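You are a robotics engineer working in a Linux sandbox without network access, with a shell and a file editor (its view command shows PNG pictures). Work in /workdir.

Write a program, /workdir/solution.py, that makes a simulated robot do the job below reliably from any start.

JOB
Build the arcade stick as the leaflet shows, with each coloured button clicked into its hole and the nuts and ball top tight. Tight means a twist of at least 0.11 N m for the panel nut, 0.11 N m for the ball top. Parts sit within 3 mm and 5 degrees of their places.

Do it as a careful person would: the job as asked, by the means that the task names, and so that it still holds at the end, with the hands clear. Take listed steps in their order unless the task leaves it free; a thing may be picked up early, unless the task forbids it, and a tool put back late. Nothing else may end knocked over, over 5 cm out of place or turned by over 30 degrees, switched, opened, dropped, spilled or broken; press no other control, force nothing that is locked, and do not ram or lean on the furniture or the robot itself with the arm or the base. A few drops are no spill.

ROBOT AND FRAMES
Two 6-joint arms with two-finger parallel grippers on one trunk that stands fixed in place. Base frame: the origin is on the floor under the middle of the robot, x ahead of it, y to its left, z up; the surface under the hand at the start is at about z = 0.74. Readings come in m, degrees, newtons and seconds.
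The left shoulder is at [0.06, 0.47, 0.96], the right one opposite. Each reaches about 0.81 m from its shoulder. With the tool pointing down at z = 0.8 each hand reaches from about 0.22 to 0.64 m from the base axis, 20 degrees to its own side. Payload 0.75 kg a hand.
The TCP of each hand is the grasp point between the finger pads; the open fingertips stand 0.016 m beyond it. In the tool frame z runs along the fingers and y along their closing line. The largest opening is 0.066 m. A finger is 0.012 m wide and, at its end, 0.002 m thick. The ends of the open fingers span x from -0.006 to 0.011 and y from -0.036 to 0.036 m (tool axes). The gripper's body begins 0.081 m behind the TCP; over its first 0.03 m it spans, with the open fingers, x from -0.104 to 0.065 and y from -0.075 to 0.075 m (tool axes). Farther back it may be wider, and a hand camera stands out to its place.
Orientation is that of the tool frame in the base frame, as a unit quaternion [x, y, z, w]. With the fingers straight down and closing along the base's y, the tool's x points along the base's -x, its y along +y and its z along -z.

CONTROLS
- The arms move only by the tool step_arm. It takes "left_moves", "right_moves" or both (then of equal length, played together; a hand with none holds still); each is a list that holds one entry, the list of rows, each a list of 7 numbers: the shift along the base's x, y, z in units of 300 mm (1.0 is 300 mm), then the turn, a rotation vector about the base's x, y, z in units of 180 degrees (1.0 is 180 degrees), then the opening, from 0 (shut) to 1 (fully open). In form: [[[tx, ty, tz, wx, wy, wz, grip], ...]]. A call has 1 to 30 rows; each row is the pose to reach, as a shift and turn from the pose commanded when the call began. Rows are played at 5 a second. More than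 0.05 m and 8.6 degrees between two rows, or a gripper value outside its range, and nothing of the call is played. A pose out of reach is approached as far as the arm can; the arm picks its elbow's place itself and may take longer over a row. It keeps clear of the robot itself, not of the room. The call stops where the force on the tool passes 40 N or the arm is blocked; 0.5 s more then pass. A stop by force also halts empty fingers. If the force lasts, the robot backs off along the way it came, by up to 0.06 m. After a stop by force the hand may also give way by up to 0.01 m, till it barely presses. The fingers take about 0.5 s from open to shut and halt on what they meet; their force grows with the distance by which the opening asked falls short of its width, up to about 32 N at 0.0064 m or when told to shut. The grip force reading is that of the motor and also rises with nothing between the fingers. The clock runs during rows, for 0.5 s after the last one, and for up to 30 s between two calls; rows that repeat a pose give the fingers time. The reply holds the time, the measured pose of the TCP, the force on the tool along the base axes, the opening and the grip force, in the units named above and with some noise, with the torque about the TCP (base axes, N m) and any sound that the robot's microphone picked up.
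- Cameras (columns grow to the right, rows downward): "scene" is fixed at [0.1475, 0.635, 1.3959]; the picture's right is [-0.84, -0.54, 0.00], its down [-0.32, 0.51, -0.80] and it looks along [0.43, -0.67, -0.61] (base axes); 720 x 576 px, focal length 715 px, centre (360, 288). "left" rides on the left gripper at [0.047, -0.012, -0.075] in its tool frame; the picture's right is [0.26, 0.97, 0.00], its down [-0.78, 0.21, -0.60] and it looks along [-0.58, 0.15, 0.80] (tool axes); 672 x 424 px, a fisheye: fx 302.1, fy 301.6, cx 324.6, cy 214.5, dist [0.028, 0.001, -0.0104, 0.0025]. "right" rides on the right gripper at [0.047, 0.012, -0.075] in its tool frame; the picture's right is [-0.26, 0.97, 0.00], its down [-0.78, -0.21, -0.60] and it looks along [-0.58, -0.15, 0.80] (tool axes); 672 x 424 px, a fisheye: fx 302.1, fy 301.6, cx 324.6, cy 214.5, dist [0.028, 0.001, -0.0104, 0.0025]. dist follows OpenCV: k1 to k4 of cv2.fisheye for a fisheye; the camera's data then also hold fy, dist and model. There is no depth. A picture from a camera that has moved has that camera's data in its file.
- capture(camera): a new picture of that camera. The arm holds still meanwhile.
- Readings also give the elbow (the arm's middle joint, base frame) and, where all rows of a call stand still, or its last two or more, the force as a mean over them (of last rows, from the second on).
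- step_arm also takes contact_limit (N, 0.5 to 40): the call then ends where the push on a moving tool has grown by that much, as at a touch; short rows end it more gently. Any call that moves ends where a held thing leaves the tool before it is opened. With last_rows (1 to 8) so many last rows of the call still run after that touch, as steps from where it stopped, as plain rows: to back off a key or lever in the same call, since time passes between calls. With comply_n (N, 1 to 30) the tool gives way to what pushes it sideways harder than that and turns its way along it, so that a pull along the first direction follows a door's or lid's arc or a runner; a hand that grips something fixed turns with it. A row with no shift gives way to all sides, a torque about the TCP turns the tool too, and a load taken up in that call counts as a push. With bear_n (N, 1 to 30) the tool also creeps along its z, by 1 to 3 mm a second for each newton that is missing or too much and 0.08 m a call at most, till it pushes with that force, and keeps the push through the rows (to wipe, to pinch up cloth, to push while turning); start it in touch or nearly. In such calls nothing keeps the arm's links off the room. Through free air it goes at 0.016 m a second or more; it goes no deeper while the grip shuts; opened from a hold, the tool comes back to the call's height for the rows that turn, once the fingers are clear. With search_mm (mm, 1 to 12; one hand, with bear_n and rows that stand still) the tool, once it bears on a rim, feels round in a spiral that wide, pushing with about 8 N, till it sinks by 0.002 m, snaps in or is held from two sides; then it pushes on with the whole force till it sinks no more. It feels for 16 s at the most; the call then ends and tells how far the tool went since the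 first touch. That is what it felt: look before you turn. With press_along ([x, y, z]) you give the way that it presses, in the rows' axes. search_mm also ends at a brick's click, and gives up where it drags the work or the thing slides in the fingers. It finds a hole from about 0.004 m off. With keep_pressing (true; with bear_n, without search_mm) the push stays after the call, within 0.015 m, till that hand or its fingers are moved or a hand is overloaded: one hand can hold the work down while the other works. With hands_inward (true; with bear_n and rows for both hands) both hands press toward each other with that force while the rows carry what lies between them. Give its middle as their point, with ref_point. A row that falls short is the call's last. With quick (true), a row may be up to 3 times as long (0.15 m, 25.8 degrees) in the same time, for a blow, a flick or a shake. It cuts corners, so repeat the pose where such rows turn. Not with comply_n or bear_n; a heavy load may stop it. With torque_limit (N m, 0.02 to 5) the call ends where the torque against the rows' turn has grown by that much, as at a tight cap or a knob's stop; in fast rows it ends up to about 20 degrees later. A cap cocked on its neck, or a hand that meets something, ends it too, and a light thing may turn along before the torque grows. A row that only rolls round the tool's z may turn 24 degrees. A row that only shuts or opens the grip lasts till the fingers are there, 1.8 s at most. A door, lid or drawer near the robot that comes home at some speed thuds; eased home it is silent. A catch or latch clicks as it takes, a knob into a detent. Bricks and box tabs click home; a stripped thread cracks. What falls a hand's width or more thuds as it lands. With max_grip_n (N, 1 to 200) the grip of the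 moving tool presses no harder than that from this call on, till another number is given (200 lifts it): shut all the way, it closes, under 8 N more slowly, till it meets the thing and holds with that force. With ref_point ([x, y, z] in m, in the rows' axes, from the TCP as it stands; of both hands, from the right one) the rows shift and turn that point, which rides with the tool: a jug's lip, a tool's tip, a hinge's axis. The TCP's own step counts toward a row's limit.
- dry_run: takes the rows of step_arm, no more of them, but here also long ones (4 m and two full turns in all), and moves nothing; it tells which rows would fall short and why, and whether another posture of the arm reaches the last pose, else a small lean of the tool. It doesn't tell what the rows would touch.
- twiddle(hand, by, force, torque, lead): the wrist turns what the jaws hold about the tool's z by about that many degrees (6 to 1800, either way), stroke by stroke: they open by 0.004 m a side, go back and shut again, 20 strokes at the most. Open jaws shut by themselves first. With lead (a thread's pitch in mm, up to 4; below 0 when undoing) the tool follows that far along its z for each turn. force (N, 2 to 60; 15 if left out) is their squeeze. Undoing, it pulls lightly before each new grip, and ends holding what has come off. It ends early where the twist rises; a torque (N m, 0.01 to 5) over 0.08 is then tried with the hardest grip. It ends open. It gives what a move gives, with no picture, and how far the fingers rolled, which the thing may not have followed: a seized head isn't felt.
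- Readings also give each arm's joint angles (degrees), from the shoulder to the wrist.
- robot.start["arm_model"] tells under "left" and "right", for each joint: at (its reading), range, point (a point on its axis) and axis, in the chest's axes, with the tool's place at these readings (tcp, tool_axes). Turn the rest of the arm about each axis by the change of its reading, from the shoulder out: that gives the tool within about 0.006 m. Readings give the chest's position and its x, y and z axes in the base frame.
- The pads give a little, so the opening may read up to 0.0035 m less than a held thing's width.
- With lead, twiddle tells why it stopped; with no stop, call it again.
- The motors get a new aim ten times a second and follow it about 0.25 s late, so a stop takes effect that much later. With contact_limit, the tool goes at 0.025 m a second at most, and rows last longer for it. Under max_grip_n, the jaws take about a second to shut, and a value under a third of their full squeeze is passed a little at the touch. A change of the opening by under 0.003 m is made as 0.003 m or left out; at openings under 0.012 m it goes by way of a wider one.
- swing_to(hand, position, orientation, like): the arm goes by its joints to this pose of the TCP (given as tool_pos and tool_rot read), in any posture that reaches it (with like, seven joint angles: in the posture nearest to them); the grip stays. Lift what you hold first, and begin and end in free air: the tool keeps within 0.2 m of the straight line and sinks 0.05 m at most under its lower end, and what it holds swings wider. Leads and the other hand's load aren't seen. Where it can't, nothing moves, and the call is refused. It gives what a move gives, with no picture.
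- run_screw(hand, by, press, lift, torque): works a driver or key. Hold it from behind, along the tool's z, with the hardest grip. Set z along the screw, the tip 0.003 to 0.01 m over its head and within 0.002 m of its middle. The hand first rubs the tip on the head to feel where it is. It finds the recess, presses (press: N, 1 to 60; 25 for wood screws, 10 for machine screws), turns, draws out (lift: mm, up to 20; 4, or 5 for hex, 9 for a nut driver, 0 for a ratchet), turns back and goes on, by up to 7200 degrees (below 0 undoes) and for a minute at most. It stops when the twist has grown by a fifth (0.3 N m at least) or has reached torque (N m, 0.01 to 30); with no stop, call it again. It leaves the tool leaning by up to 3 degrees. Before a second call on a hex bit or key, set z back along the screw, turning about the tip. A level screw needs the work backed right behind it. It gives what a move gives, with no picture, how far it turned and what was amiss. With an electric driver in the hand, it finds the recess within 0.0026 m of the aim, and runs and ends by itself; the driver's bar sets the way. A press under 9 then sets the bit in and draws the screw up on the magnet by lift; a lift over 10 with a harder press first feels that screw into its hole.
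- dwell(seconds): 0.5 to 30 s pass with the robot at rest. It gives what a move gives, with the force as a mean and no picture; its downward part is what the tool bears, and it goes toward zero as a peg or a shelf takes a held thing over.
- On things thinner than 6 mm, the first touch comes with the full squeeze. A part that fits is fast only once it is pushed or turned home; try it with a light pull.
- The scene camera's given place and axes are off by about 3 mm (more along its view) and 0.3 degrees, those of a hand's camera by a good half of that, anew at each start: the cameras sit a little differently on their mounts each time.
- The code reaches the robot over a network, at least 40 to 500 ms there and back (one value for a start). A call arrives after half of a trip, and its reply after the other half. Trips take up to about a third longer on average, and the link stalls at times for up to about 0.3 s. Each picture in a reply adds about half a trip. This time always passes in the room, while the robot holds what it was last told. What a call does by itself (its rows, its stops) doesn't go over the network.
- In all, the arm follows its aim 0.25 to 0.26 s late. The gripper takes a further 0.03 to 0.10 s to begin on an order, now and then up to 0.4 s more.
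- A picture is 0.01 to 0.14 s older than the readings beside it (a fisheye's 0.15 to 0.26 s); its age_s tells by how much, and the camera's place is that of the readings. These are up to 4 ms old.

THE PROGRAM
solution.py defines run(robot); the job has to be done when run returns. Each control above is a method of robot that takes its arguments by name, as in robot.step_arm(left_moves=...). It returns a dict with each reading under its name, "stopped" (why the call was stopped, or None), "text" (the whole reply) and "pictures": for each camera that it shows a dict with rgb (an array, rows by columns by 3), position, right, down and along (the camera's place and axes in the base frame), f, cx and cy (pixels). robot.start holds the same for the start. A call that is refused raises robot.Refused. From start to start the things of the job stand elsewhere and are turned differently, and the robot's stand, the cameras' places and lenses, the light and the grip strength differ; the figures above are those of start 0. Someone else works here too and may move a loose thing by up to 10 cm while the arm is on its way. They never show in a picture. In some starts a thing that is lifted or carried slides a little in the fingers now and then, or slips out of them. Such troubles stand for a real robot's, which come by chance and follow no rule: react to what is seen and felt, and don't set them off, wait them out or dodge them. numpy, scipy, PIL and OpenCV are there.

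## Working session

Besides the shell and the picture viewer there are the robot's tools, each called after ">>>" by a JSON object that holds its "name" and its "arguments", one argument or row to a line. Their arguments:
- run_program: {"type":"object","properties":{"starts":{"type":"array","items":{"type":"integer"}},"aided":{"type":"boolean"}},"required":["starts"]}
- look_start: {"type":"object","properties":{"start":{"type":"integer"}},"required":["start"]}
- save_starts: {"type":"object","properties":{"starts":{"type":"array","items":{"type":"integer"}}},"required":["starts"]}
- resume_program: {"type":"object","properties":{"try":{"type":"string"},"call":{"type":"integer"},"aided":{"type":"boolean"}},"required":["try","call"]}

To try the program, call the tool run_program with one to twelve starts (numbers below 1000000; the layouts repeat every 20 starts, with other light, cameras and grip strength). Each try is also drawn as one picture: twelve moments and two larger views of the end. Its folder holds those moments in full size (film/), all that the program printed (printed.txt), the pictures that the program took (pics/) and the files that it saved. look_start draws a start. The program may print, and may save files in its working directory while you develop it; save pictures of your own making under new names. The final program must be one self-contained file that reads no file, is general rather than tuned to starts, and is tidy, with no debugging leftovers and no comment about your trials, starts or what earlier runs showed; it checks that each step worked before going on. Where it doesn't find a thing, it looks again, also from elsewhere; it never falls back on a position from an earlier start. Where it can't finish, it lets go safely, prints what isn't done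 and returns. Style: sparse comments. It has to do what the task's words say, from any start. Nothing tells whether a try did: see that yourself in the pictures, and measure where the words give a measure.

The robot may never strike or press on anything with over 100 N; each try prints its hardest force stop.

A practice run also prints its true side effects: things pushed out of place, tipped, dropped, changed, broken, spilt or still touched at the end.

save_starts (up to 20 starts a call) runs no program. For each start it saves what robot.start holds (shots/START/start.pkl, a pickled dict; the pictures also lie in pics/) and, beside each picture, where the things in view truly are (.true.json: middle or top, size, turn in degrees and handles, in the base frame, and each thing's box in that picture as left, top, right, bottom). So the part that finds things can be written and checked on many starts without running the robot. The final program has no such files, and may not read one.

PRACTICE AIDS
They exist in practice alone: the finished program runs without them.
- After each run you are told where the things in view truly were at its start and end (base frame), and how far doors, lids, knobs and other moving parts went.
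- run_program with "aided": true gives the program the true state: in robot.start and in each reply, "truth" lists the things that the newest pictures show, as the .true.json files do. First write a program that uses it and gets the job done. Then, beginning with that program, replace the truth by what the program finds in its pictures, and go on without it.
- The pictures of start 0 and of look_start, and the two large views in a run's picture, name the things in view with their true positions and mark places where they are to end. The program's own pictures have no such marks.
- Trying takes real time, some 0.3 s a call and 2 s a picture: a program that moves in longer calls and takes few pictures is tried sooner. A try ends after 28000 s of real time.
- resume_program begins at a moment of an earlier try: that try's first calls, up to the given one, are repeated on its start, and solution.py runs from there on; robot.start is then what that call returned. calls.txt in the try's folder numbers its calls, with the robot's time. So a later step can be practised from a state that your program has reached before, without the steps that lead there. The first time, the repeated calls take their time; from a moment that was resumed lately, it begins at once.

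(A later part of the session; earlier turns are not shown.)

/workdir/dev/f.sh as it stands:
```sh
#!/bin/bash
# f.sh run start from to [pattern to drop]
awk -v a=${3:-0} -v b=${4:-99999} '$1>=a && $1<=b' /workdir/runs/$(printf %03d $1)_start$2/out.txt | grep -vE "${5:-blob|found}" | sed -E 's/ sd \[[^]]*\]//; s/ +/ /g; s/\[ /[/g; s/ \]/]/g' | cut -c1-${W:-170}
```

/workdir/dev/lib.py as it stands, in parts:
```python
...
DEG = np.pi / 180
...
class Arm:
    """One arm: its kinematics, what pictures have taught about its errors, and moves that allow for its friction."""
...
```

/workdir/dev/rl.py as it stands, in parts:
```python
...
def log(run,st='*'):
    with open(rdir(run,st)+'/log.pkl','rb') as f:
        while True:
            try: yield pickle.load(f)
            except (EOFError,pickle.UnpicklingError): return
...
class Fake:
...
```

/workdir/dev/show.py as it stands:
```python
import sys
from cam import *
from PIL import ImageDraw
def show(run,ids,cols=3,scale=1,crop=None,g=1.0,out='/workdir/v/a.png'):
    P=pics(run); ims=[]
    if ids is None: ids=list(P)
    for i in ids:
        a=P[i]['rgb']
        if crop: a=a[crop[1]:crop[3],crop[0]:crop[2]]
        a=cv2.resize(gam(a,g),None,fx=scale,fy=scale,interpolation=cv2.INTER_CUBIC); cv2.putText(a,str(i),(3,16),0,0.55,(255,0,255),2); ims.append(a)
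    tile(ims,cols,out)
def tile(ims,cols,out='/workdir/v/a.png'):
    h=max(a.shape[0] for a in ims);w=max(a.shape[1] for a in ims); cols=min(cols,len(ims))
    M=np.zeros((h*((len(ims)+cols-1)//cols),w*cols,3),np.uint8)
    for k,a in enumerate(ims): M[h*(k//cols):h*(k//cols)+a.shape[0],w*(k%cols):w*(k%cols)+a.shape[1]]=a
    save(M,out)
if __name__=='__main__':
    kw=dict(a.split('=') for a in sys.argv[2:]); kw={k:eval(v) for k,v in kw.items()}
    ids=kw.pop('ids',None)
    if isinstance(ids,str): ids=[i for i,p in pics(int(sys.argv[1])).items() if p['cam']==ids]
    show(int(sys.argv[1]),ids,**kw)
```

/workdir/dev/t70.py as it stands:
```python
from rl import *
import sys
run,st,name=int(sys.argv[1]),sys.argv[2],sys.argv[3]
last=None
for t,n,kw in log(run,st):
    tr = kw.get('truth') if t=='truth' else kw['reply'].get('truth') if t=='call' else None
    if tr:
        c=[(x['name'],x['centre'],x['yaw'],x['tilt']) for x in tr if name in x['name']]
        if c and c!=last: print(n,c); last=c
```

```bash
cd /workdir/dev; W=140 ./f.sh 39 105 531 600 "settle|sink|truth|pull|blob" | head -50;  W=140 ./f.sh 39 105 876 912 "settle|truth|pull|blob" | head -30; grep -h "found nut" /workdir/runs/03[67]_start7/out.txt
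```

```text
531 look right [34.24 -86.97 866.55] innov [3.26 3.25 0.17 0.09 -0.2 1.24] n 309 sh 0.67 
531 refit nut [-1.35 0.05 1.48 -0.28 -0.45 -0.] n 46 sh 0.62 -> [37.71 -83.57 810.18]
531 sits [-1.3 0.02 7.18 -0.13 -0.53 -35.]
531 sweep right 21 25.000000000000004
534 look right [36.63 -82.82 852.79] innov [3.02 3.05 0.01 -0.18 0.05 0.86] n 148 sh 0.79 
534 odd 49 51.60566760002065
537 stroke 0.28 [-0.08 -0.48 -0.9] [1. -1.18 -0.62 0.1 -0.1 -0.27] [-5.36 -6.4 -1.71] 0.03 0
539 stroke 0.56 [0.98 0.25 -0.06] [0.73 -0.61 -0.3 0.17 -0.22 -0.45] [-5.68 -6.51 -1.19] 0.01 0
541 stroke 0.83 [-0.42 0.03 -0.15] [1.63 -1.3 -1.11 0.15 -0.13 -0.09] [-6.56 -7.08 -1.43] 0.08 0
543 stroke 1.11 [-0.44 0.29 0.03] [1.99 -1.55 -0.6 0.06 -0.05 -0.44] [-6.35 -7.37 -0.63] -0.03 0
545 stroke 1.39 [-0.8 -0.17 -0.07] [1.72 -2.61 -2.85 -0.09 0.15 -0.79] [-8.69 -8.92 -1.22] -0.07 0
547 stroke 1.67 [0.32 -0.27 0.76] [1.68 -2.59 -1.49 0.13 -0.22 -0.58] [-7.28 -8.13 -0.18] -0.05 0
549 stroke 1.94 [-0.06 -0.07 -0.26] [1.66 -3.27 -0.62 0.24 -0.31 -0.42] [-7.09 -8.03 -0.57] -0.00 0
551 stroke 2.22 [0.29 -0.35 -0.25] [2.22 -3.84 -0.37 -0. 0.14 -0.66] [-8.56 -8.72 0.3] -0.03 0
553 stroke 2.50 [-0.29 0.13 0.17] [3.38 -3.83 -0.45 0.27 -0.25 -0.82] [-5.69 -7.31 -0.84] -0.03 0
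555 stroke 2.78 [0.04 0.19 -0.16] [3.17 -4.02 -0.59 0.23 -0.33 -0.64] [-5.73 -7.15 -0.58] -0.03 0
557 stroke 3.06 [0.62 0.29 0.08] [3.41 -4.01 -0.44 0.14 -0.08 -0.77] [-5.85 -7.23 -1.33] -0.07 0
559 stroke 3.33 [-0.35 0.18 0.06] [3.57 -4.48 -0.51 -0.04 -0.15 -0.8] [-6.9 -8.03 -0.11] -0.03 0
561 stroke 3.61 [0.15 0.16 -0.12] [2.21 -5.61 -1.96 -0.35 0.07 -0.82] [-9.89 -10.65 0.77] -0.01 0
563 stroke 3.89 [0.29 0.22 0.28] [3.81 -6.37 -1.16 -0.08 0.22 -0.89] [-8.24 -9.32 0.09] -0.05 0
565 stroke 4.17 [-0.22 0.13 0.35] [3.89 -8.27 -1.35 -0.4 0.27 -0.93] [-10.8 -11.12 1.2] -0.07 0
567 >> step_arm stopped in row 19 (right hand): the held thing left the tool; the commanded pose is now the measured one []
567 TROUBLE the right hand did not get through: stopped in row 19 (right hand): the held thing left the tool; the commanded pose is now the 
571 scene [-5.52 -12.97 0.02 0. 0. -4.1] 0.3477935501175976
571 SLOT nut [64. -104.] clock 1511.8 real 1079 cpu 176 mem 583
574 look right [15.34 -83.21 871.43] innov [-0.34 -1.15 -0.74 -0.29 -0.06 0.06] n 213 sh 0.59 
577 look right [20.55 -96.02 873.41] innov [-0.09 0.34 3.69 0.03 0.03 0.14] n 320 sh 0.37 BAD
581 look right [35.21 -104.78 875.63] innov [1.33 0.84 -2.43 -0.02 -0.23 -0.02] n 257 sh 0.35 BAD
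581 refit nut [-0.21 2.7 -4.88 -0.38 -0.23 -0.] n 118 sh 0.11 -> [37.51 -80.91 805.3]
581 TROUBLE the nut does not sit right
584 scene [0.05 7.18 -0.01 -0. -0. -0.18] 0.2653427757799682
584 SLOT nut [64. -104.] clock 1547.1 real 1093 cpu 179 mem 583
587 look left [-58.72 83.47 912.53] innov [-1.24 0.28 -0.02 0.04 0.09 0.06] n 202 sh 0.16 BAD
590 look left [8.54 99.91 903.69] innov [-0.31 0.58 -0.31 -0.04 -0.03 0.18] n 109 sh 0.88 
595 look right [-94.6 -126.1 917.02] innov [1.72 -0.83 -0.27 -0.04 0.35 0.25] n 456 sh 0.26 BAD
598 look right [-53.14 -75.77 918.1] innov [-5.06 -0.49 2.99 0.42 -0.47 0.48] n 334 sh 0.49 
876 look right [115.49 -311.2 823.45] innov [-0.15 0.47 -1.5 -0.16 0.1 -0.06] n 81 sh 0.82 
876 found nut [144.8 -280.9 751.3] t92 s0.46
876 PLAN nut [-57.3 -328.3 756.5] t0 s0.57 right cost 0.06 lean 0
879 look right [-54.06 -326.42 798.74] innov [-0.36 -0.93 1.22 -0.01 0.01 -0.07] n 109 sh 0.78 
879 refit nut [-0.2 -0.33 0.35 0.01 -0.02 0.] n 47 sh 0.65 -> [-57.48 -328.66 750.98]
882 sink [-56.56 -327.57 777.11] lag -2.1 [-2. -1.2 1.8]
883 sink [-57.78 -328.03 772.93] lag -1.3 [-1.9 -1.1 0.6]
883 at pick err [-2.22 -1.66 0.45 -0.51 0.51 -0.22] 0.000454286766161216
884 shut width 21.2 of 22.0 19.3
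886 look right [-55.95 -327.2 795.9] innov [-0.53 0.55 -0.23 -0.07 0.09 0.09] n 79 sh 0.83 
886 refit nut [-0.8 -0.13 0.62 0.57 -0.19 0.24] n 40 sh 0.77 -> [-56.43 -327.44 774.31]
889 look right [-133.91 -65.63 847.12] innov [5.36 5.42 2.7 0.32 -0.13 -0.81] n 323 sh 0.16 BAD
889 refit nut [-0.19 -0.1 0.4 0.09 0.16 0.06] n 40 sh 0.71 -> [-134.13 -66.67 826.22]
892 scene [0.3 0.67 -0. -0. -0. 0.02] 0.26134687380650456
895 look right [-134.31 -62.46 848.07] innov [3.39 -2.13 -0.88 -0.19 -0.28 -0.16] n 314 sh 0.12 BAD
895 refit nut [-0.08 -0.14 0.35 -0.13 0.17 0.02] n 40 sh 0.70 -> [-134.67 -63.82 827.52]
904 look right [-131.84 -62.06 834.6] innov [2.12 -0.29 -3.13 -0.18 -0.54 0.01] n 306 sh 0.12 BAD
904 refit nut [0.03 -0.09 0.17 -0.31 0.14 -0.02] n 40 sh 0.73 -> [-131.98 -63.44 814.19]
904 seat 0 off 0.70 [0.66 -0.22 11.19 -0.24 -0.09 0.2]
905 seat 0 off 0.29 [-0.06 0.28 10.46 -0.16 0.12 0.22]
906 sink [-132.37 -61.94 830.77] lag -0.6 [-0.3 0.2 2.1]
907 sink [-131.97 -61.67 829.57] lag 0.8 [-0.5 0.5 1.8]
908 sink [-131.92 -61.87 827.48] lag 1.1 [0.2 1.7 2.9]
908 rests [0.53 0.05 4.07 -0.04 0.05 0.15]
909 turned 7 [-0.94 0.21 -0.41 -0.16 0.32 0.17] [-2.5 -3. -1.]
911 look right [-133.22 -61.95 831.78] innov [-0.73 -6.23 -2.31 -0.26 -0.18 0.13] n 256 sh 0.07 BAD
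911 refit nut [-0.19 -0.05 0.27 0.07 0.04 0.03] n 40 sh 0.71 -> [-134.36 -63.09 811.65]
912 blocked [0.55 0.43 15.69 0.18 -0.09 0.05]
111 found nut [-103.  -146.1  756.7] t0 s0.65
111 found nut [-116.8  -95.8  756.3] t0 s0.56
111 found nut [-134.3 -300.4  756.6] t0 s0.61
143 found nut [  47.8 -338.1  752.1] t41 s0.53
111 found nut [-103.  -146.   756.7] t0 s0.65
111 found nut [-117.1  -95.9  757.1] t0 s0.60
111 found nut [-134.2 -300.4  756.4] t0 s0.61
143 found nut [  47.9 -338.1  752.1] t41 s0.54
```

```bash
cd /workdir/dev; cat > t85.py <<'E'
import re,sys
from rl import *
for d in sorted(glob.glob(f'/workdir/runs/0{sys.argv[1]}_start*')):
    st=d.split('start')[-1]; S=[]; 
    for l in open(d+'/out.txt'):
        w=l.split()
        if len(w)>1 and w[1]=='sweep': S.append([w[2],w[3],round(float(w[4])),[]])
        elif len(w)>1 and w[1]=='stroke':
            v=[np.array(x.split(),float) for x in re.findall(r'\[([^]]*)\]',l)]; S[-1][3].append((int(w[0]),v[1],v[2]))
    Q={n:kw['reply'] for t,n,kw in log(int(sys.argv[1]),st) if t=='call'}
    for arm,n,lean,rows in S[:5]:
        if not rows: continue
        q=np.array([Q[c][arm+'_joint angles'][3] for c,_,_ in rows]); q0=np.array([Q[c-1][arm+'_joint angles'][3] for c,_,_ in rows]); g=np.array([r[1][:3] for r in rows])
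        print(st,arm,n,lean,'elbow start %.0f end %.0f'%(q0.mean(),q.mean()),'gap mean',g.mean(0).round(1),'sd',g.std(0).round(1),'F',np.mean([r[2] for r in rows],0).round(0))
a=Arm(Fake(0),'left'); print(a.crook/DEG)
for q2 in (20,25,30,35,40,45,50): print(q2, np.sqrt(a.links[0]**2+a.links[1]**2+2*a.links[0]*a.links[1]*np.cos(q2*DEG-a.crook)))
E
python3 t85.py 39
```

```text
101 right 37 0 elbow start 59 end 60 gap mean [-0.4  0.7 -0.2] sd [0.5 0.6 0.5] F [5. 5. 0.]
101 right 21 30 elbow start 42 end 41 gap mean [ 1.8 -0.8 -0.5] sd [0.6 0.5 0.5] F [-4. -5. -1.]
101 left 37 0 elbow start 63 end 64 gap mean [-0.3  0.3 -0.7] sd [0.6 0.6 0.4] F [ 5. -5. -0.]
101 left 21 20 elbow start 22 end 28 gap mean [ 0.6 -1.2  0.4] sd [0.5 0.7 1.7] F [-7.  3.  0.]
101 left 27 15 elbow start 25 end 29 gap mean [-0.5 -0.9 -1.1] sd [0.3 0.8 1.3] F [-7.  5.  0.]
102 right 37 0 elbow start 73 end 73 gap mean [-1.5  1.3 -0.3] sd [2.  1.9 0.8] F [ 4.  5. -0.]
102 right 27 15 elbow start 32 end 34 gap mean [ 1.5 -1.8 -1. ] sd [1.4 1.2 2.1] F [-5. -6.  0.]
102 left 37 0 elbow start 65 end 66 gap mean [-1.8 -0.9 -0.4] sd [0.5 0.5 0.6] F [ 3. -4. -0.]
102 left 23 15 elbow start 17 end 16 gap mean [-4.1 -0.2 -5.6] sd [1.5 2.  2. ] F [ 2. -2. -2.]
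104 right 37 0 elbow start 58 end 59 gap mean [-1.3  0.7 -0.8] sd [1.  1.  0.4] F [ 6.  6. -0.]
104 right 19 25 elbow start 36 end 36 gap mean [ 1.3 -0.6 -0.5] sd [0.7 0.2 0.5] F [-4. -4.  0.]
104 left 37 0 elbow start 62 end 63 gap mean [-0.3 -0.2 -0.3] sd [0.8 0.9 0.4] F [ 5. -4. -0.]
104 left 23 25 elbow start 27 end 32 gap mean [-0.1 -0.7 -0.6] sd [0.3 0.7 1.3] F [-8.  3.  0.]
104 left 25 15 elbow start 29 end 33 gap mean [ 1.   0.7 -0. ] sd [0.2 0.5 0.3] F [-8.  6.  0.]
105 right 37 0 elbow start 59 end 60 gap mean [-1.2  1.7 -0.4] sd [0.6 0.5 0.3] F [7. 7. 0.]
105 right 21 25 elbow start 36 end 34 gap mean [ 2.4 -3.6 -1. ] sd [1.  2.  0.7] F [-7. -8. -0.]
106 right 37 0 elbow start 73 end 74 gap mean [-2.1  2.7 -0.8] sd [0.5 0.4 0.4] F [ 6.  6. -0.]
106 right 23 15 elbow start 41 end 41 gap mean [ 1.4 -0.7 -0.6] sd [0.5 0.5 0.5] F [-4. -4.  0.]
106 left 37 0 elbow start 68 end 69 gap mean [-1.3 -0.3 -0.7] sd [0.6 0.6 0.3] F [ 3. -4. -1.]
106 left 23 20 elbow start 38 end 42 gap mean [ 1.  -0.  -0.3] sd [0.5 0.9 0.5] F [-6.  4.  0.]
106 left 27 15 elbow start 39 end 41 gap mean [0.3 0.6 0. ] sd [0.4 0.3 0.6] F [-7.  6.  0.]
109 right 37 0 elbow start 86 end 87 gap mean [-0.4  0.7 -0.4] sd [0.4 0.5 0.3] F [ 5.  5. -0.]
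109 right 37 10 elbow start 58 end 48 gap mean [ 1.8  0.4 -0.5] sd [0.8 1.2 0.5] F [-4. -4. -0.]
109 left 37 0 elbow start 63 end 64 gap mean [-1.6 -0.6 -0.8] sd [0.5 0.3 0.4] F [ 5. -5.  0.]
109 left 27 15 elbow start 29 end 30 gap mean [ 2.1 -1.2  1.7] sd [0.4 0.8 1.2] F [-5.  3.  0.]
109 left 31 10 elbow start 34 end 28 gap mean [ 0.4  0.9 -1.1] sd [0.5 0.5 1.3] F [-7.  7.  1.]
113 right 37 0 elbow start 62 end 63 gap mean [-1.3  1.8 -0.8] sd [0.6 0.6 0.4] F [7. 7. 0.]
113 right 21 25 elbow start 36 end 37 gap mean [ 2.4 -3.8 -2.8] sd [1.7 2.1 1.8] F [-6. -6. -0.]
113 right 25 20 elbow start 33 end 32 gap mean [-0.3  0.4 -1.2] sd [0.9 0.3 0.7] F [-6. -6.  0.]
11.225891595511369
20 0.6041356404744743
25 0.6015391812048642
30 0.5977977627181517
35 0.5929185089998017
40 0.5869107106481841
45 0.5797858072490935
50 0.5715573656786398
```

```bash
cd /workdir/dev; W=140 ./f.sh 39 105 500 531 "truth|blob" | tail -22;  W=140 ./f.sh 39 113 535 557 "truth|blob" | tail -14; python3 t70.py 39 105 panel | awk '$1>500 && $1<600'
```

```text
514 settle 4 [0.23 0.34 1.39 0.08 -0.17 0.23] [0.28 0.37 1.4]
515 settle 5 [-0.19 2.43 2.95 0.2 -0.41 0.11] [-0.05 2.51 2.96]
516 settle 6 [-0.34 -1.36 -1.06 -0.26 0.04 -0.11] [-0.34 -1.45 -1.07]
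517 settle 7 [0.04 -0.05 -0.8 0.02 -0.21 -0.26] [0.13 -0.05 -0.79]
518 look right [37.82 -86.34 835.48] innov [1.78 1.84 0.06 -0.02 -0.11 0.81] n 291 sh 0.83 
518 refit nut [-0.02 0.26 0.03 0.22 -0.68 0.21] n 35 sh 0.83 -> [40. -82.14 814.9]
518 seat 0 off 1.75 [1. 1.43 11.9 0.19 -0.53 0.8]
519 settle 0 [1.04 -0.13 2.2 0.15 0.01 0.11] [1.03 -0.08 2.21]
520 settle 1 [-0.22 -0.93 -1.22 -0.15 0.33 -0.16] [-0.33 -0.99 -1.24]
521 settle 2 [0.02 -0.09 -1.33 0.05 0.17 -0.22] [-0.02 -0.08 -1.33]
521 seat 0 off 0.08 [0.02 0.08 12.33 -0.05 -0.17 0.22]
522 sink [38.22 -86.43 833.69] lag 0.2 [1.3 -0.2 1.5]
523 sink [38.05 -86.04 831.31] lag 0.3 [-2.1 -2.4 6.]
524 sink [38.3 -86.04 831.23] lag 2.7 [-1.8 -1.6 7.8]
524 rests [0.34 0.59 7.56 0.09 -0.17 0.15]
525 turned 7 [-1.02 -0.63 0.18 -0.12 0.12 -0.23] [-1.1 -0.5 -0.7]
526 pull [-1.49 -0.86 0.] [2.3 2.9 -3.2]
527 pull [-2.81 -1.65 -0.02] [1.5 0.4 -7.3]
531 look right [34.24 -86.97 866.55] innov [3.26 3.25 0.17 0.09 -0.2 1.24] n 309 sh 0.67 
531 refit nut [-1.35 0.05 1.48 -0.28 -0.45 -0.] n 46 sh 0.62 -> [37.71 -83.57 810.18]
531 sits [-1.3 0.02 7.18 -0.13 -0.53 -35.]
531 sweep right 21 25.000000000000004
546 settle 5 [-0.66 -0.77 -0.97 -0.31 0.18 0.1] [-0.73 -0.88 -1.]
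547 settle 6 [0.42 0.66 2.25 0.18 -0.56 -0.04] [0.62 0.72 2.27]
548 settle 7 [0.23 0.37 1.73 0.2 -0.1 -0.08] [0.27 0.44 1.74]
548 seat 0 off 0.52 [-0.27 -0.44 9.26 -0.2 0.1 0.08]
549 sink [38.07 -88.44 832.4] lag 2.0 [-1.3 -1.4 4.4]
550 sink [38.25 -88.34 832.28] lag 4.1 [-4.3 -2.1 7.]
550 rests [0.02 -0.24 8.64 -0.05 0.07 0.03]
551 turned 7 [-1.53 -0.95 0.04 0.13 0.03 -0.13] [0.4 -0.4 -2.9]
552 pull [-0.92 -0.47 0.13] [5.3 4. -5.1]
553 pull [-1.9 -1.06 0.48] [-0.7 -0.8 -7.3]
557 look right [34.59 -87.9 865.2] innov [2.57 2.12 0.45 -0.1 -0.26 0.89] n 331 sh 0.66 
557 refit nut [-1.2 -0.38 1.74 -0.29 -0.61 0.] n 47 sh 0.77 -> [38.44 -85.22 810.44]
557 sits [-1.13 -0.41 7.44 -0.09 -0.68 -35.]
557 sweep right 21 25.000000000000004
505 [('top panel', [0.525, 0.01, 0.801], -91.0, 0), ('panel nut', [0.46, -0.093, 0.809], 136.0, 0), ('panel nut', [0.455, -0.266, 0.78], 134.0, 0), ('panel nut', [0.386, -0.395, 0.746], 21.0, 0), ('panel nut', [0.492, -0.338, 0.756], -26.0, 0)]
507 [('top panel', [0.525, 0.01, 0.801], -91.0, 0), ('panel nut', [0.46, -0.093, 0.809], 136.0, 0), ('panel nut', [0.454, -0.265, 0.87], 134.0, 0), ('panel nut', [0.386, -0.395, 0.746], 21.0, 0), ('panel nut', [0.492, -0.338, 0.756], -26.0, 0)]
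508 [('top panel', [0.525, 0.01, 0.801], -91.0, 0), ('panel nut', [0.46, -0.093, 0.809], 136.0, 0), ('panel nut', [0.588, -0.093, 0.829], 98.0, 0), ('panel nut', [0.386, -0.395, 0.746], 21.0, 0), ('panel nut', [0.492, -0.338, 0.756], -26.0, 0)]
510 [('top panel', [0.525, 0.01, 0.801], -91.0, 0), ('panel nut', [0.46, -0.093, 0.809], 136.0, 0), ('panel nut', [0.587, -0.095, 0.818], 98.0, 1), ('panel nut', [0.386, -0.395, 0.746], 21.0, 0), ('panel nut', [0.492, -0.338, 0.756], -26.0, 0)]
511 [('top panel', [0.525, 0.01, 0.801], -91.0, 0), ('panel nut', [0.46, -0.093, 0.809], 136.0, 0), ('panel nut', [0.588, -0.095, 0.82], 96.0, 3), ('panel nut', [0.386, -0.395, 0.746], 21.0, 0), ('panel nut', [0.492, -0.338, 0.756], -26.0, 0)]
512 [('top panel', [0.525, 0.01, 0.801], -91.0, 0), ('panel nut', [0.46, -0.093, 0.809], 136.0, 0), ('panel nut', [0.588, -0.095, 0.818], 97.0, 2), ('panel nut', [0.386, -0.395, 0.746], 21.0, 0), ('panel nut', [0.492, -0.338, 0.756], -26.0, 0)]
513 [('top panel', [0.525, 0.01, 0.801], -91.0, 0), ('panel nut', [0.46, -0.093, 0.809], 136.0, 0), ('panel nut', [0.589, -0.094, 0.821], 96.0, 3), ('panel nut', [0.386, -0.395, 0.746], 21.0, 0), ('panel nut', [0.492, -0.338, 0.756], -26.0, 0)]
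514 [('top panel', [0.525, 0.01, 0.801], -91.0, 0), ('panel nut', [0.46, -0.093, 0.809], 136.0, 0), ('panel nut', [0.588, -0.095, 0.818], 96.0, 2), ('panel nut', [0.386, -0.395, 0.746], 21.0, 0), ('panel nut', [0.492, -0.338, 0.756], -26.0, 0)]
515 [('top panel', [0.525, 0.01, 0.801], -91.0, 0), ('panel nut', [0.459, -0.093, 0.809], 136.0, 0), ('panel nut', [0.589, -0.097, 0.816], 96.0, 2), ('panel nut', [0.386, -0.395, 0.746], 21.0, 0), ('panel nut', [0.492, -0.338, 0.756], -26.0, 0)]
516 [('top panel', [0.524, 0.009, 0.801], -91.0, 0), ('panel nut', [0.458, -0.093, 0.809], 135.0, 0), ('panel nut', [0.589, -0.093, 0.82], 96.0, 1), ('panel nut', [0.386, -0.395, 0.746], 21.0, 0), ('panel nut', [0.492, -0.338, 0.756], -26.0, 0)]
517 [('top panel', [0.524, 0.009, 0.801], -91.0, 0), ('panel nut', [0.458, -0.093, 0.809], 135.0, 0), ('panel nut', [0.588, -0.094, 0.82], 96.0, 1), ('panel nut', [0.386, -0.395, 0.746], 21.0, 0), ('panel nut', [0.492, -0.338, 0.756], -26.0, 0)]
519 [('top panel', [0.525, 0.009, 0.801], -91.0, 0), ('panel nut', [0.458, -0.093, 0.809], 135.0, 0), ('panel nut', [0.586, -0.096, 0.817], 95.0, 2), ('panel nut', [0.386, -0.395, 0.746], 21.0, 0), ('panel nut', [0.492, -0.338, 0.756], -26.0, 0)]
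520 [('top panel', [0.525, 0.009, 0.801], -91.0, 0), ('panel nut', [0.458, -0.093, 0.809], 135.0, 0), ('panel nut', [0.587, -0.095, 0.82], 95.0, 2), ('panel nut', [0.386, -0.395, 0.746], 21.0, 0), ('panel nut', [0.492, -0.338, 0.756], -26.0, 0)]
521 [('top panel', [0.525, 0.009, 0.801], -91.0, 0), ('panel nut', [0.458, -0.093, 0.809], 135.0, 0), ('panel nut', [0.587, -0.096, 0.82], 96.0, 2), ('panel nut', [0.386, -0.395, 0.746], 21.0, 0), ('panel nut', [0.492, -0.338, 0.756], -26.0, 0)]
522 [('top panel', [0.525, 0.009, 0.801], -91.0, 0), ('panel nut', [0.458, -0.093, 0.809], 135.0, 0), ('panel nut', [0.588, -0.096, 0.818], 95.0, 2), ('panel nut', [0.386, -0.395, 0.746], 21.0, 0), ('panel nut', [0.492, -0.338, 0.756], -26.0, 0)]
523 [('top panel', [0.525, 0.008, 0.801], -91.0, 0), ('panel nut', [0.459, -0.094, 0.809], 135.0, 0), ('panel nut', [0.587, -0.096, 0.815], 93.0, 0), ('panel nut', [0.386, -0.395, 0.746], 21.0, 0), ('panel nut', [0.492, -0.338, 0.756], -26.0, 0)]
525 [('top panel', [0.525, 0.008, 0.801], -91.0, 0), ('panel nut', [0.459, -0.094, 0.809], 135.0, 0), ('panel nut', [0.587, -0.096, 0.815], 63.0, 0), ('panel nut', [0.386, -0.395, 0.746], 21.0, 0), ('panel nut', [0.492, -0.338, 0.756], -26.0, 0)]
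526 [('top panel', [0.524, 0.008, 0.801], -91.0, 0), ('panel nut', [0.457, -0.094, 0.809], 135.0, 0), ('panel nut', [0.585, -0.097, 0.815], 63.0, 0), ('panel nut', [0.386, -0.395, 0.746], 21.0, 0), ('panel nut', [0.492, -0.338, 0.756], -26.0, 0)]
527 [('top panel', [0.524, 0.008, 0.801], -92.0, 0), ('panel nut', [0.456, -0.094, 0.809], 135.0, 0), ('panel nut', [0.584, -0.098, 0.815], 63.0, 0), ('panel nut', [0.386, -0.395, 0.746], 21.0, 0), ('panel nut', [0.492, -0.338, 0.756], -26.0, 0)]
528 [('top panel', [0.524, 0.008, 0.801], -92.0, 0), ('panel nut', [0.456, -0.094, 0.809], 135.0, 0), ('panel nut', [0.584, -0.097, 0.815], 64.0, 0), ('panel nut', [0.386, -0.395, 0.746], 21.0, 0), ('panel nut', [0.492, -0.338, 0.756], -26.0, 0)]
537 [('top panel', [0.523, 0.007, 0.801], -92.0, 0), ('panel nut', [0.456, -0.094, 0.809], 134.0, 0), ('panel nut', [0.583, -0.098, 0.815], -41.0, 0), ('panel nut', [0.386, -0.395, 0.746], 21.0, 0), ('panel nut', [0.492, -0.338, 0.756], -26.0, 0)]
539 [('top panel', [0.524, 0.007, 0.801], -92.0, 0), ('panel nut', [0.456, -0.094, 0.809], 135.0, 0), ('panel nut', [0.584, -0.098, 0.815], -142.0, 0), ('panel nut', [0.386, -0.395, 0.746], 21.0, 0), ('panel nut', [0.492, -0.338, 0.756], -26.0, 0)]
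541 [('top panel', [0.524, 0.007, 0.801], -92.0, 0), ('panel nut', [0.456, -0.094, 0.809], 134.0, 0), ('panel nut', [0.584, -0.098, 0.815], 110.0, 0), ('panel nut', [0.386, -0.395, 0.746], 21.0, 0), ('panel nut', [0.492, -0.338, 0.756], -26.0, 0)]
543 [('top panel', [0.524, 0.007, 0.801], -92.0, 0), ('panel nut', [0.456, -0.094, 0.809], 135.0, 0), ('panel nut', [0.584, -0.098, 0.814], 5.0, 0), ('panel nut', [0.386, -0.395, 0.746], 21.0, 0), ('panel nut', [0.492, -0.338, 0.756], -26.0, 0)]
545 [('top panel', [0.523, 0.006, 0.801], -92.0, 0), ('panel nut', [0.455, -0.094, 0.809], 134.0, 0), ('panel nut', [0.583, -0.099, 0.814], -103.0, 0), ('panel nut', [0.386, -0.395, 0.746], 21.0, 0), ('panel nut', [0.492, -0.338, 0.756], -26.0, 0)]
547 [('top panel', [0.523, 0.006, 0.801], -92.0, 0), ('panel nut', [0.455, -0.095, 0.809], 134.0, 0), ('panel nut', [0.583, -0.099, 0.814], 154.0, 0), ('panel nut', [0.386, -0.395, 0.746], 21.0, 0), ('panel nut', [0.492, -0.338, 0.756], -26.0, 0)]
549 [('top panel', [0.523, 0.006, 0.801], -92.0, 0), ('panel nut', [0.454, -0.095, 0.809], 134.0, 0), ('panel nut', [0.582, -0.1, 0.813], 46.0, 0), ('panel nut', [0.386, -0.395, 0.746], 21.0, 0), ('panel nut', [0.492, -0.338, 0.756], -26.0, 0)]
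551 [('top panel', [0.523, 0.005, 0.801], -92.0, 0), ('panel nut', [0.454, -0.095, 0.809], 134.0, 0), ('panel nut', [0.582, -0.1, 0.813], -63.0, 0), ('panel nut', [0.386, -0.395, 0.746], 21.0, 0), ('panel nut', [0.492, -0.338, 0.756], -26.0, 0)]
552 [('top panel', [0.523, 0.005, 0.801], -92.0, 0), ('panel nut', [0.454, -0.095, 0.809], 134.0, 0), ('panel nut', [0.582, -0.1, 0.813], -65.0, 0), ('panel nut', [0.386, -0.395, 0.746], 21.0, 0), ('panel nut', [0.492, -0.338, 0.756], -26.0, 0)]
553 [('top panel', [0.523, 0.005, 0.801], -92.0, 0), ('panel nut', [0.455, -0.096, 0.809], 134.0, 0), ('panel nut', [0.583, -0.1, 0.813], -165.0, 0), ('panel nut', [0.386, -0.395, 0.746], 21.0, 0), ('panel nut', [0.492, -0.338, 0.756], -26.0, 0)]
555 [('top panel', [0.523, 0.005, 0.801], -92.0, 0), ('panel nut', [0.456, -0.096, 0.809], 135.0, 0), ('panel nut', [0.584, -0.1, 0.812], 91.0, 0), ('panel nut', [0.386, -0.395, 0.746], 21.0, 0), ('panel nut', [0.492, -0.338, 0.756], -26.0, 0)]
557 [('top panel', [0.524, 0.005, 0.801], -92.0, 0), ('panel nut', [0.456, -0.097, 0.809], 135.0, 0), ('panel nut', [0.584, -0.1, 0.812], -14.0, 0), ('panel nut', [0.386, -0.395, 0.746], 21.0, 0), ('panel nut', [0.492, -0.338, 0.756], -26.0, 0)]
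558 [('top panel', [0.524, 0.005, 0.801], -92.0, 0), ('panel nut', [0.456, -0.097, 0.809], 135.0, 0), ('panel nut', [0.584, -0.1, 0.812], -13.0, 0), ('panel nut', [0.386, -0.395, 0.746], 21.0, 0), ('panel nut', [0.492, -0.338, 0.756], -26.0, 0)]
559 [('top panel', [0.524, 0.004, 0.801], -92.0, 0), ('panel nut', [0.456, -0.097, 0.809], 135.0, 0), ('panel nut', [0.584, -0.101, 0.812], -115.0, 0), ('panel nut', [0.386, -0.395, 0.746], 21.0, 0), ('panel nut', [0.492, -0.338, 0.756], -26.0, 0)]
560 [('top panel', [0.524, 0.004, 0.801], -92.0, 0), ('panel nut', [0.456, -0.097, 0.809], 135.0, 0), ('panel nut', [0.584, -0.101, 0.812], -114.0, 0), ('panel nut', [0.386, -0.395, 0.746], 21.0, 0), ('panel nut', [0.492, -0.338, 0.756], -26.0, 0)]
561 [('top panel', [0.523, 0.004, 0.801], -92.0, 0), ('panel nut', [0.454, -0.097, 0.809], 134.0, 0), ('panel nut', [0.582, -0.102, 0.812], 141.0, 0), ('panel nut', [0.386, -0.395, 0.746], 21.0, 0), ('panel nut', [0.492, -0.338, 0.756], -26.0, 0)]
562 [('top panel', [0.523, 0.004, 0.801], -92.0, 0), ('panel nut', [0.454, -0.097, 0.809], 134.0, 0), ('panel nut', [0.582, -0.102, 0.812], 143.0, 0), ('panel nut', [0.386, -0.395, 0.746], 21.0, 0), ('panel nut', [0.492, -0.338, 0.756], -26.0, 0)]
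563 [('top panel', [0.523, 0.003, 0.801], -92.0, 0), ('panel nut', [0.454, -0.097, 0.809], 134.0, 0), ('panel nut', [0.582, -0.102, 0.811], 39.0, 0), ('panel nut', [0.386, -0.395, 0.746], 21.0, 0), ('panel nut', [0.492, -0.338, 0.756], -26.0, 0)]
564 [('top panel', [0.523, 0.004, 0.801], -92.0, 0), ('panel nut', [0.454, -0.097, 0.809], 134.0, 0), ('panel nut', [0.582, -0.102, 0.811], 44.0, 0), ('panel nut', [0.386, -0.395, 0.746], 21.0, 0), ('panel nut', [0.492, -0.338, 0.756], -26.0, 0)]
565 [('top panel', [0.522, 0.003, 0.801], -93.0, 0), ('panel nut', [0.452, -0.097, 0.809], 133.0, 0), ('panel nut', [0.58, -0.104, 0.811], -58.0, 0), ('panel nut', [0.386, -0.395, 0.746], 21.0, 0), ('panel nut', [0.492, -0.338, 0.756], -26.0, 0)]
566 [('top panel', [0.522, 0.003, 0.801], -93.0, 0), ('panel nut', [0.452, -0.097, 0.809], 133.0, 0), ('panel nut', [0.58, -0.103, 0.811], -51.0, 0), ('panel nut', [0.386, -0.395, 0.746], 21.0, 0), ('panel nut', [0.492, -0.338, 0.756], -26.0, 0)]
567 [('top panel', [0.519, 0.001, 0.801], -94.0, 0), ('panel nut', [0.447, -0.097, 0.809], 132.0, 0), ('panel nut', [0.575, -0.106, 0.811], -125.0, 0), ('panel nut', [0.386, -0.395, 0.746], 21.0, 0), ('panel nut', [0.492, -0.338, 0.756], -26.0, 0)]
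568 [('top panel', [0.519, 0.001, 0.801], -94.0, 0), ('panel nut', [0.447, -0.097, 0.809], 132.0, 0), ('panel nut', [0.575, -0.107, 0.811], -125.0, 0), ('panel nut', [0.386, -0.395, 0.746], 21.0, 0), ('panel nut', [0.492, -0.338, 0.756], -26.0, 0)]
587 [('top panel', [0.519, 0.001, 0.801], -94.0, 0), ('panel nut', [0.447, -0.097, 0.809], 132.0, 0), ('panel nut', [0.575, -0.107, 0.811], -125.0, 0)]
590 [('top panel', [0.519, 0.001, 0.801], -94.0, 0), ('panel nut', [0.447, -0.097, 0.809], 132.0, 0), ('panel nut', [0.575, -0.107, 0.811], -125.0, 0), ('panel nut', [0.386, -0.395, 0.746], 21.0, 0), ('panel nut', [0.492, -0.338, 0.756], -26.0, 0)]
```

```bash
cd /workdir/dev; for s in 101 109; do grep -B6 -A3 TROUBLE /workdir/runs/039_start$s/out.txt | grep -vE "truth|settle" | sed -E 's/ sd \[[^]]*\]//; s/ +/ /g; s/\[ /[/g; s/ \]/]/g' | cut -c1-130; echo; done; grep -h blocked /workdir/runs/039_start{101,104,106,109}/out.txt | cut -c1-70
```

```text
855 refit button [-0.29 -0.39 0.24 1.48 -4.24 0.37] n 89 sh 0.69 -> [7.19 -38.69 801.57]
855 seat 2 off 0.48 [0.94 -0.52 21.57 1.26 -4.21 0.31]
856 sink [3.74 -40.66 834.82] lag -0.6 [-2.2 -0.9 1.5]
857 sink [4.8 -40.75 833.59] lag 1.3 [-0.3 -0.8 1.6]
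858 sink [5.31 -40.45 833.19] lag 3.7 [-3.7 -2.2 5.2]
858 blocked [3.24 0.27 16.39 1.56 -4.56 0.26]
858 TROUBLE the right hand does not reach that far
861 look right [-170.94 -21.76 807.96] innov [-2.08 -1.37 2.89 0.04 0.57 -0.16] n 236 sh 0.64 
861 refit button [-0.12 -0.18 0.49 3.74 -4.94 0.04] n 90 sh 0.57 -> [-169.92 -19.21 773.72]

672 rests [0.86 0.89 8.56 0.04 -0.18 0.14]
673 turned 1 [-1.55 0.63 -0.67 -0. 0.35 0.09] [-1.5 -2.3 -0.4]
674 pull [-2.29 1.85 8.19] [0.7 0.3 -0.8]
675 look right [37.76 126.3 840.06] innov [4.31 -3.67 0.59 0.86 -0.19 -1.11] n 126 sh 0.67 
675 refit nut [1.57 -3.95 1.16 0.81 -0.63 15.28] n 36 sh 0.73 -> [41.44 123.08 820.16]
676 blocked [1.44 -3.81 24.35 0.48 -0.39 15.31]
676 TROUBLE the right hand does not reach that far
679 look right [-168.78 -16.26 786.71] innov [-4.35 0.48 0.81 0.18 0.15 0.56] n 256 sh 0.81 
679 odd 56 53.1140742097405
679 refit nut [1.83 2.53 -0.58 -0.39 -0.25 -23.57] n 38 sh 0.79 -> [-173.15 -15.74 766.71]
--
1024 sink [4.87 -366.54 776.28] lag -0.1 [0.2 1. 0.8]
1024 at pick err [-0.27 -0.29 -0.42 -0.01 0.02 0.42] -0.0004174869429625083
1025 shut width 31.7 of 33.0 13.2
1027 look right [4.85 -366.38 799.86] innov [-0.72 -0.5 1.64 -0.19 0.17 0.19] n 59 sh 0.91 
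1027 refit button [0.01 -0.38 1.51 -0.21 -0.34 0.01] n 88 sh 0.59 -> [3.5 -366.92 764.62]
1029 >> step_arm stopped in row 19 (right hand): the held thing left the tool; the commanded pose is now the measured one []
1029 TROUBLE the right hand did not get through: stopped in row 19 (right hand): the held thing left the tool; the commanded pose 
1035 scene [-0.96 1.4 -0. -0.01 0.01 0.93] 0.7227649258506642
1035 SLOT blue button [-6. -56.] clock 2829.6 real 1994 cpu 103 mem 594

169 blocked [ 1.11 -0.66 13.65 -0.23 -0.3   0.03]
833 blocked [ 0.73  0.39 15.43  0.03 -0.08 -0.15]
846 blocked [ 0.44  1.14 15.28  0.23 -0.18  0.15]
858 blocked [ 3.24  0.27 16.39  1.56 -4.56  0.26]
965 blocked [ 0.52  0.72 15.07  0.13 -0.43  0.1 ]
1117 blocked [ 0.9   0.27 15.68  0.04 -0.21 -0.11]
180 blocked [ 1.54 -1.38 14.68 -0.42 -0.34  0.08]
191 blocked [ 1.12 -1.59 14.67 -0.23 -0.54 -0.21]
205 blocked [ 1.31 -2.5  14.47 -0.51 -0.39  0.17]
927 blocked [ 0.61 -0.14 15.42  0.2  -0.07  0.12]
932 blocked [ 0.86  0.11 15.05  0.85 -1.18 -0.01]
975 blocked [ 0.82  0.51 15.47  0.07  0.02 -0.29]
1284 blocked [ 1.52  0.72 35.1   0.27 -0.36  0.04]
155 blocked [ 2.01 -1.17 13.85 -0.3  -0.26 -0.03]
171 blocked [ 2.19 -1.04 13.84 -0.19 -0.3   0.08]
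176 blocked [ 1.04 -1.75 15.19 -0.35 -0.24  0.05]
749 blocked [ 1.58  1.22 14.66  0.21 -0.61  0.35]
805 blocked [ 1.51  1.08 14.87  0.52 -0.07  0.03]
894 blocked [-0.12  0.52 15.21  0.27  0.2   0.06]
1141 blocked [ 2.18  1.36 34.99  0.41  0.05 -0.1 ]
625 blocked [-1.55 -2.8  22.71  1.5  -2.49  0.33]
642 blocked [ 1.65 -0.81 20.11  0.75  0.48  6.96]
658 blocked [ 0.13 -0.01 21.13  0.42 -0.21  5.58]
676 blocked [ 1.44 -3.81 24.35  0.48 -0.39 15.31]
865 blocked [ 0.06  0.35 15.54 -0.03  0.72 -0.15]
942 blocked [ 0.4   0.12 15.76  0.37 -0.15  0.  ]
947 blocked [ 0.16 -0.65 14.12  0.09 -0.59  0.06]
993 blocked [ 0.53  0.29 15.48  0.04 -0.21 -0.21]
1203 blocked [ 2.6   0.44 36.13  0.36 -0.19 -0.2 ]
```

```bash
cd /workdir/dev; for s in 101 104 106 109; do echo "== $s"; grep -E "PLAN|STAGE|blocked|TROUBLE" /workdir/runs/039_start$s/out.txt | awk '{ if ($2=="PLAN") printf "%s%s:%s/%s ", substr($3,1,3), substr($(NF-4),1,1), $(NF-2), $NF; else if ($2=="STAGE") printf "S "; else if ($2=="blocked") printf "b "; else printf "T "}'; echo; done; grep -h "SLOT\|END" /workdir/runs/039_start106/out.txt | awk '{print $1,$3,$(NF-6),$(NF-4)}' | tr '\n' ';'
```

```text
== 101
joyl:0.60/25 b boar:1.36/20 panl:1.44/25 nutr:0.09/5 nutr:0.89/30 nutr:2.20/45 S nutl:0.73/20 blur:1.54/35 redr:1.28/35 yelr:0.85/25 b b b T yelr:0.80/25 whir:0.51/20 whir:0.97/30 b yelr:0.82/25 blur:0.48/20 redr:0.33/10 b sler:1.86/45 wasr:1.90/45 balr:2.21/50 
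== 104
joyl:0.57/25 b b b boar:1.19/20 S panl:1.49/25 nutr:0.09/5 nutr:0.85/25 nutr:2.05/45 S nutl:0.94/25 nutl:0.72/25 blur:1.43/35 redr:1.24/30 yelr:0.79/25 whir:0.57/20 b b whir:1.08/30 b S yelr:0.74/25 S S blur:0.51/20 redr:0.29/15 slel:0.34/20 wasr:1.90/45 b balr:2.23/50 
== 106
joyl:0.31/15 b b b boar:0.49/15 panl:1.54/25 nutr:0.05/0 nutr:0.50/20 nutr:1.28/35 S S nutl:0.68/20 blur:0.91/25 b redr:0.75/25 b yelr:0.49/20 whir:0.28/10 b whir:0.66/20 yelr:0.60/20 blur:0.29/10 redr:0.16/5 sler:1.22/35 wasr:1.24/35 b balr:1.46/40 
== 109
joyr:0.70/25 boar:0.37/10 panl:1.59/25 nutr:0.03/0 nutr:0.28/10 nutr:0.28/10 nutr:0.75/25 nutr:2.27/45 b b b b T nutl:0.62/20 blur:0.49/15 redr:0.42/15 yelr:0.21/10 b whir:0.17/5 whir:0.34/10 b b yelr:0.38/10 b blur:0.12/5 T S blur:0.20/5 redr:0.17/5 sler:0.66/25 b wasr:0.75/25 balr:0.88/25 
120 joystick 247.1 202;205 board 408.5 283;234 panel 459.0 310;275 nut 535.8 351;376 nut 888.7 582;467 nut 1243.2 819;593 nut 1677.2 1110;720 blue 2120.7 1409;781 red 2224.5 1477;832 yellow 2308.3 1534;872 white 2371.9 1584;920 white 2449.5 1645;964 yellow 2523.8 1695;1007 blue 2597.8 1738;1040 red 2650.2 1773;1074 sleeve 2703.9 1810;1121 washer 2793.8 1857;1156 ball 2849.1 1892;1269 [] [] 3262.3;
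```

```bash
cd /workdir/dev; cat > t86.py <<'E'
import re,sys,glob,numpy as np
for d in sorted(glob.glob(f'/workdir/runs/0{sys.argv[1]}_start*')):
    S=[]
    for l in open(d+'/out.txt'):
        w=l.split()
        if len(w)>1 and w[1]=='sweep': S.append([w[2][0]+w[3],[]])
        elif len(w)>1 and w[1]=='stroke': S[-1][1].append((float(w[2]),float(w[-2])))
    out=[]
    for n,r in S[:6]:
        r=np.array(r)
        if len(r) and r[-1,0]>5.5:
            late=r[r[:,0]>r[-1,0]-(1.9 if r[-1,0]>=8 else .7),1]; out.append('%s %.1f:%.2f+%.2f'%(n,r[-1,0],np.median(r[r[:,0]<4.5,1]),late.mean()-np.median(r[r[:,0]<4.5,1])))
    print(d[-4:],*out)
E
python3 t86.py 39; python3 t86.py 37; grep -A17 "sweep right 37" /workdir/runs/039_start104/out.txt | grep stroke | awk '{printf "%s:%s ",$3,$(NF-1)}'
```

```text
t100
t101 r37 6.5:0.06+0.17 r21 6.7:0.05+0.17 l37 8.0:0.07+0.10 l21 6.7:0.02+0.26 l27 6.5:0.05+0.48
t102 r37 8.0:0.10+0.08 r27 7.6:0.01+0.17 l37 6.5:0.12+0.23
t104 r37 8.0:0.00+0.12 r19 6.5:-0.01+0.25 l37 6.5:0.04+0.20 l23 6.7:0.04+0.18 l25 6.7:0.12+0.43
t105 r37 6.5:0.08+0.20
t106 r37 7.0:0.10+0.17 r23 6.7:0.02+0.27 l37 8.0:0.03+0.13 l23 6.7:0.05+0.28 l27 6.5:0.11+0.30
t109 r37 6.5:0.04+0.14 r37 6.5:0.03+0.23 l37 6.5:0.04+0.23 l27 6.5:0.04+0.14 l31 6.7:0.09+0.66
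t113 r37 8.0:0.10+0.16 r25 8.0:0.09+0.10
art0
rt12 r37 7.0:0.00+0.23 r32 6.5:0.02+0.29 l37 6.0:0.03+0.11 l37 8.0:0.28+0.01 l25 7.0:0.04+0.22 l27 6.5:0.12+0.28
rt13
rt17 r37 8.0:0.04+0.06
art3
art4
art7 r37 8.0:0.06+0.17 r31 6.7:0.03+0.21 l37 6.5:-0.01+0.25 l31 6.7:0.04+0.22 l37 6.5:0.07+0.39
art9
0.50:0.04 1.00:0.00 1.50:0.00 2.00:0.00 2.50:-0.05 3.00:-0.02 3.50:0.04 4.00:0.05 4.50:0.11 5.00:0.05 5.50:0.04 6.00:0.14 6.50:0.08 7.00:0.14 7.50:0.12 8.00:0.12 
```

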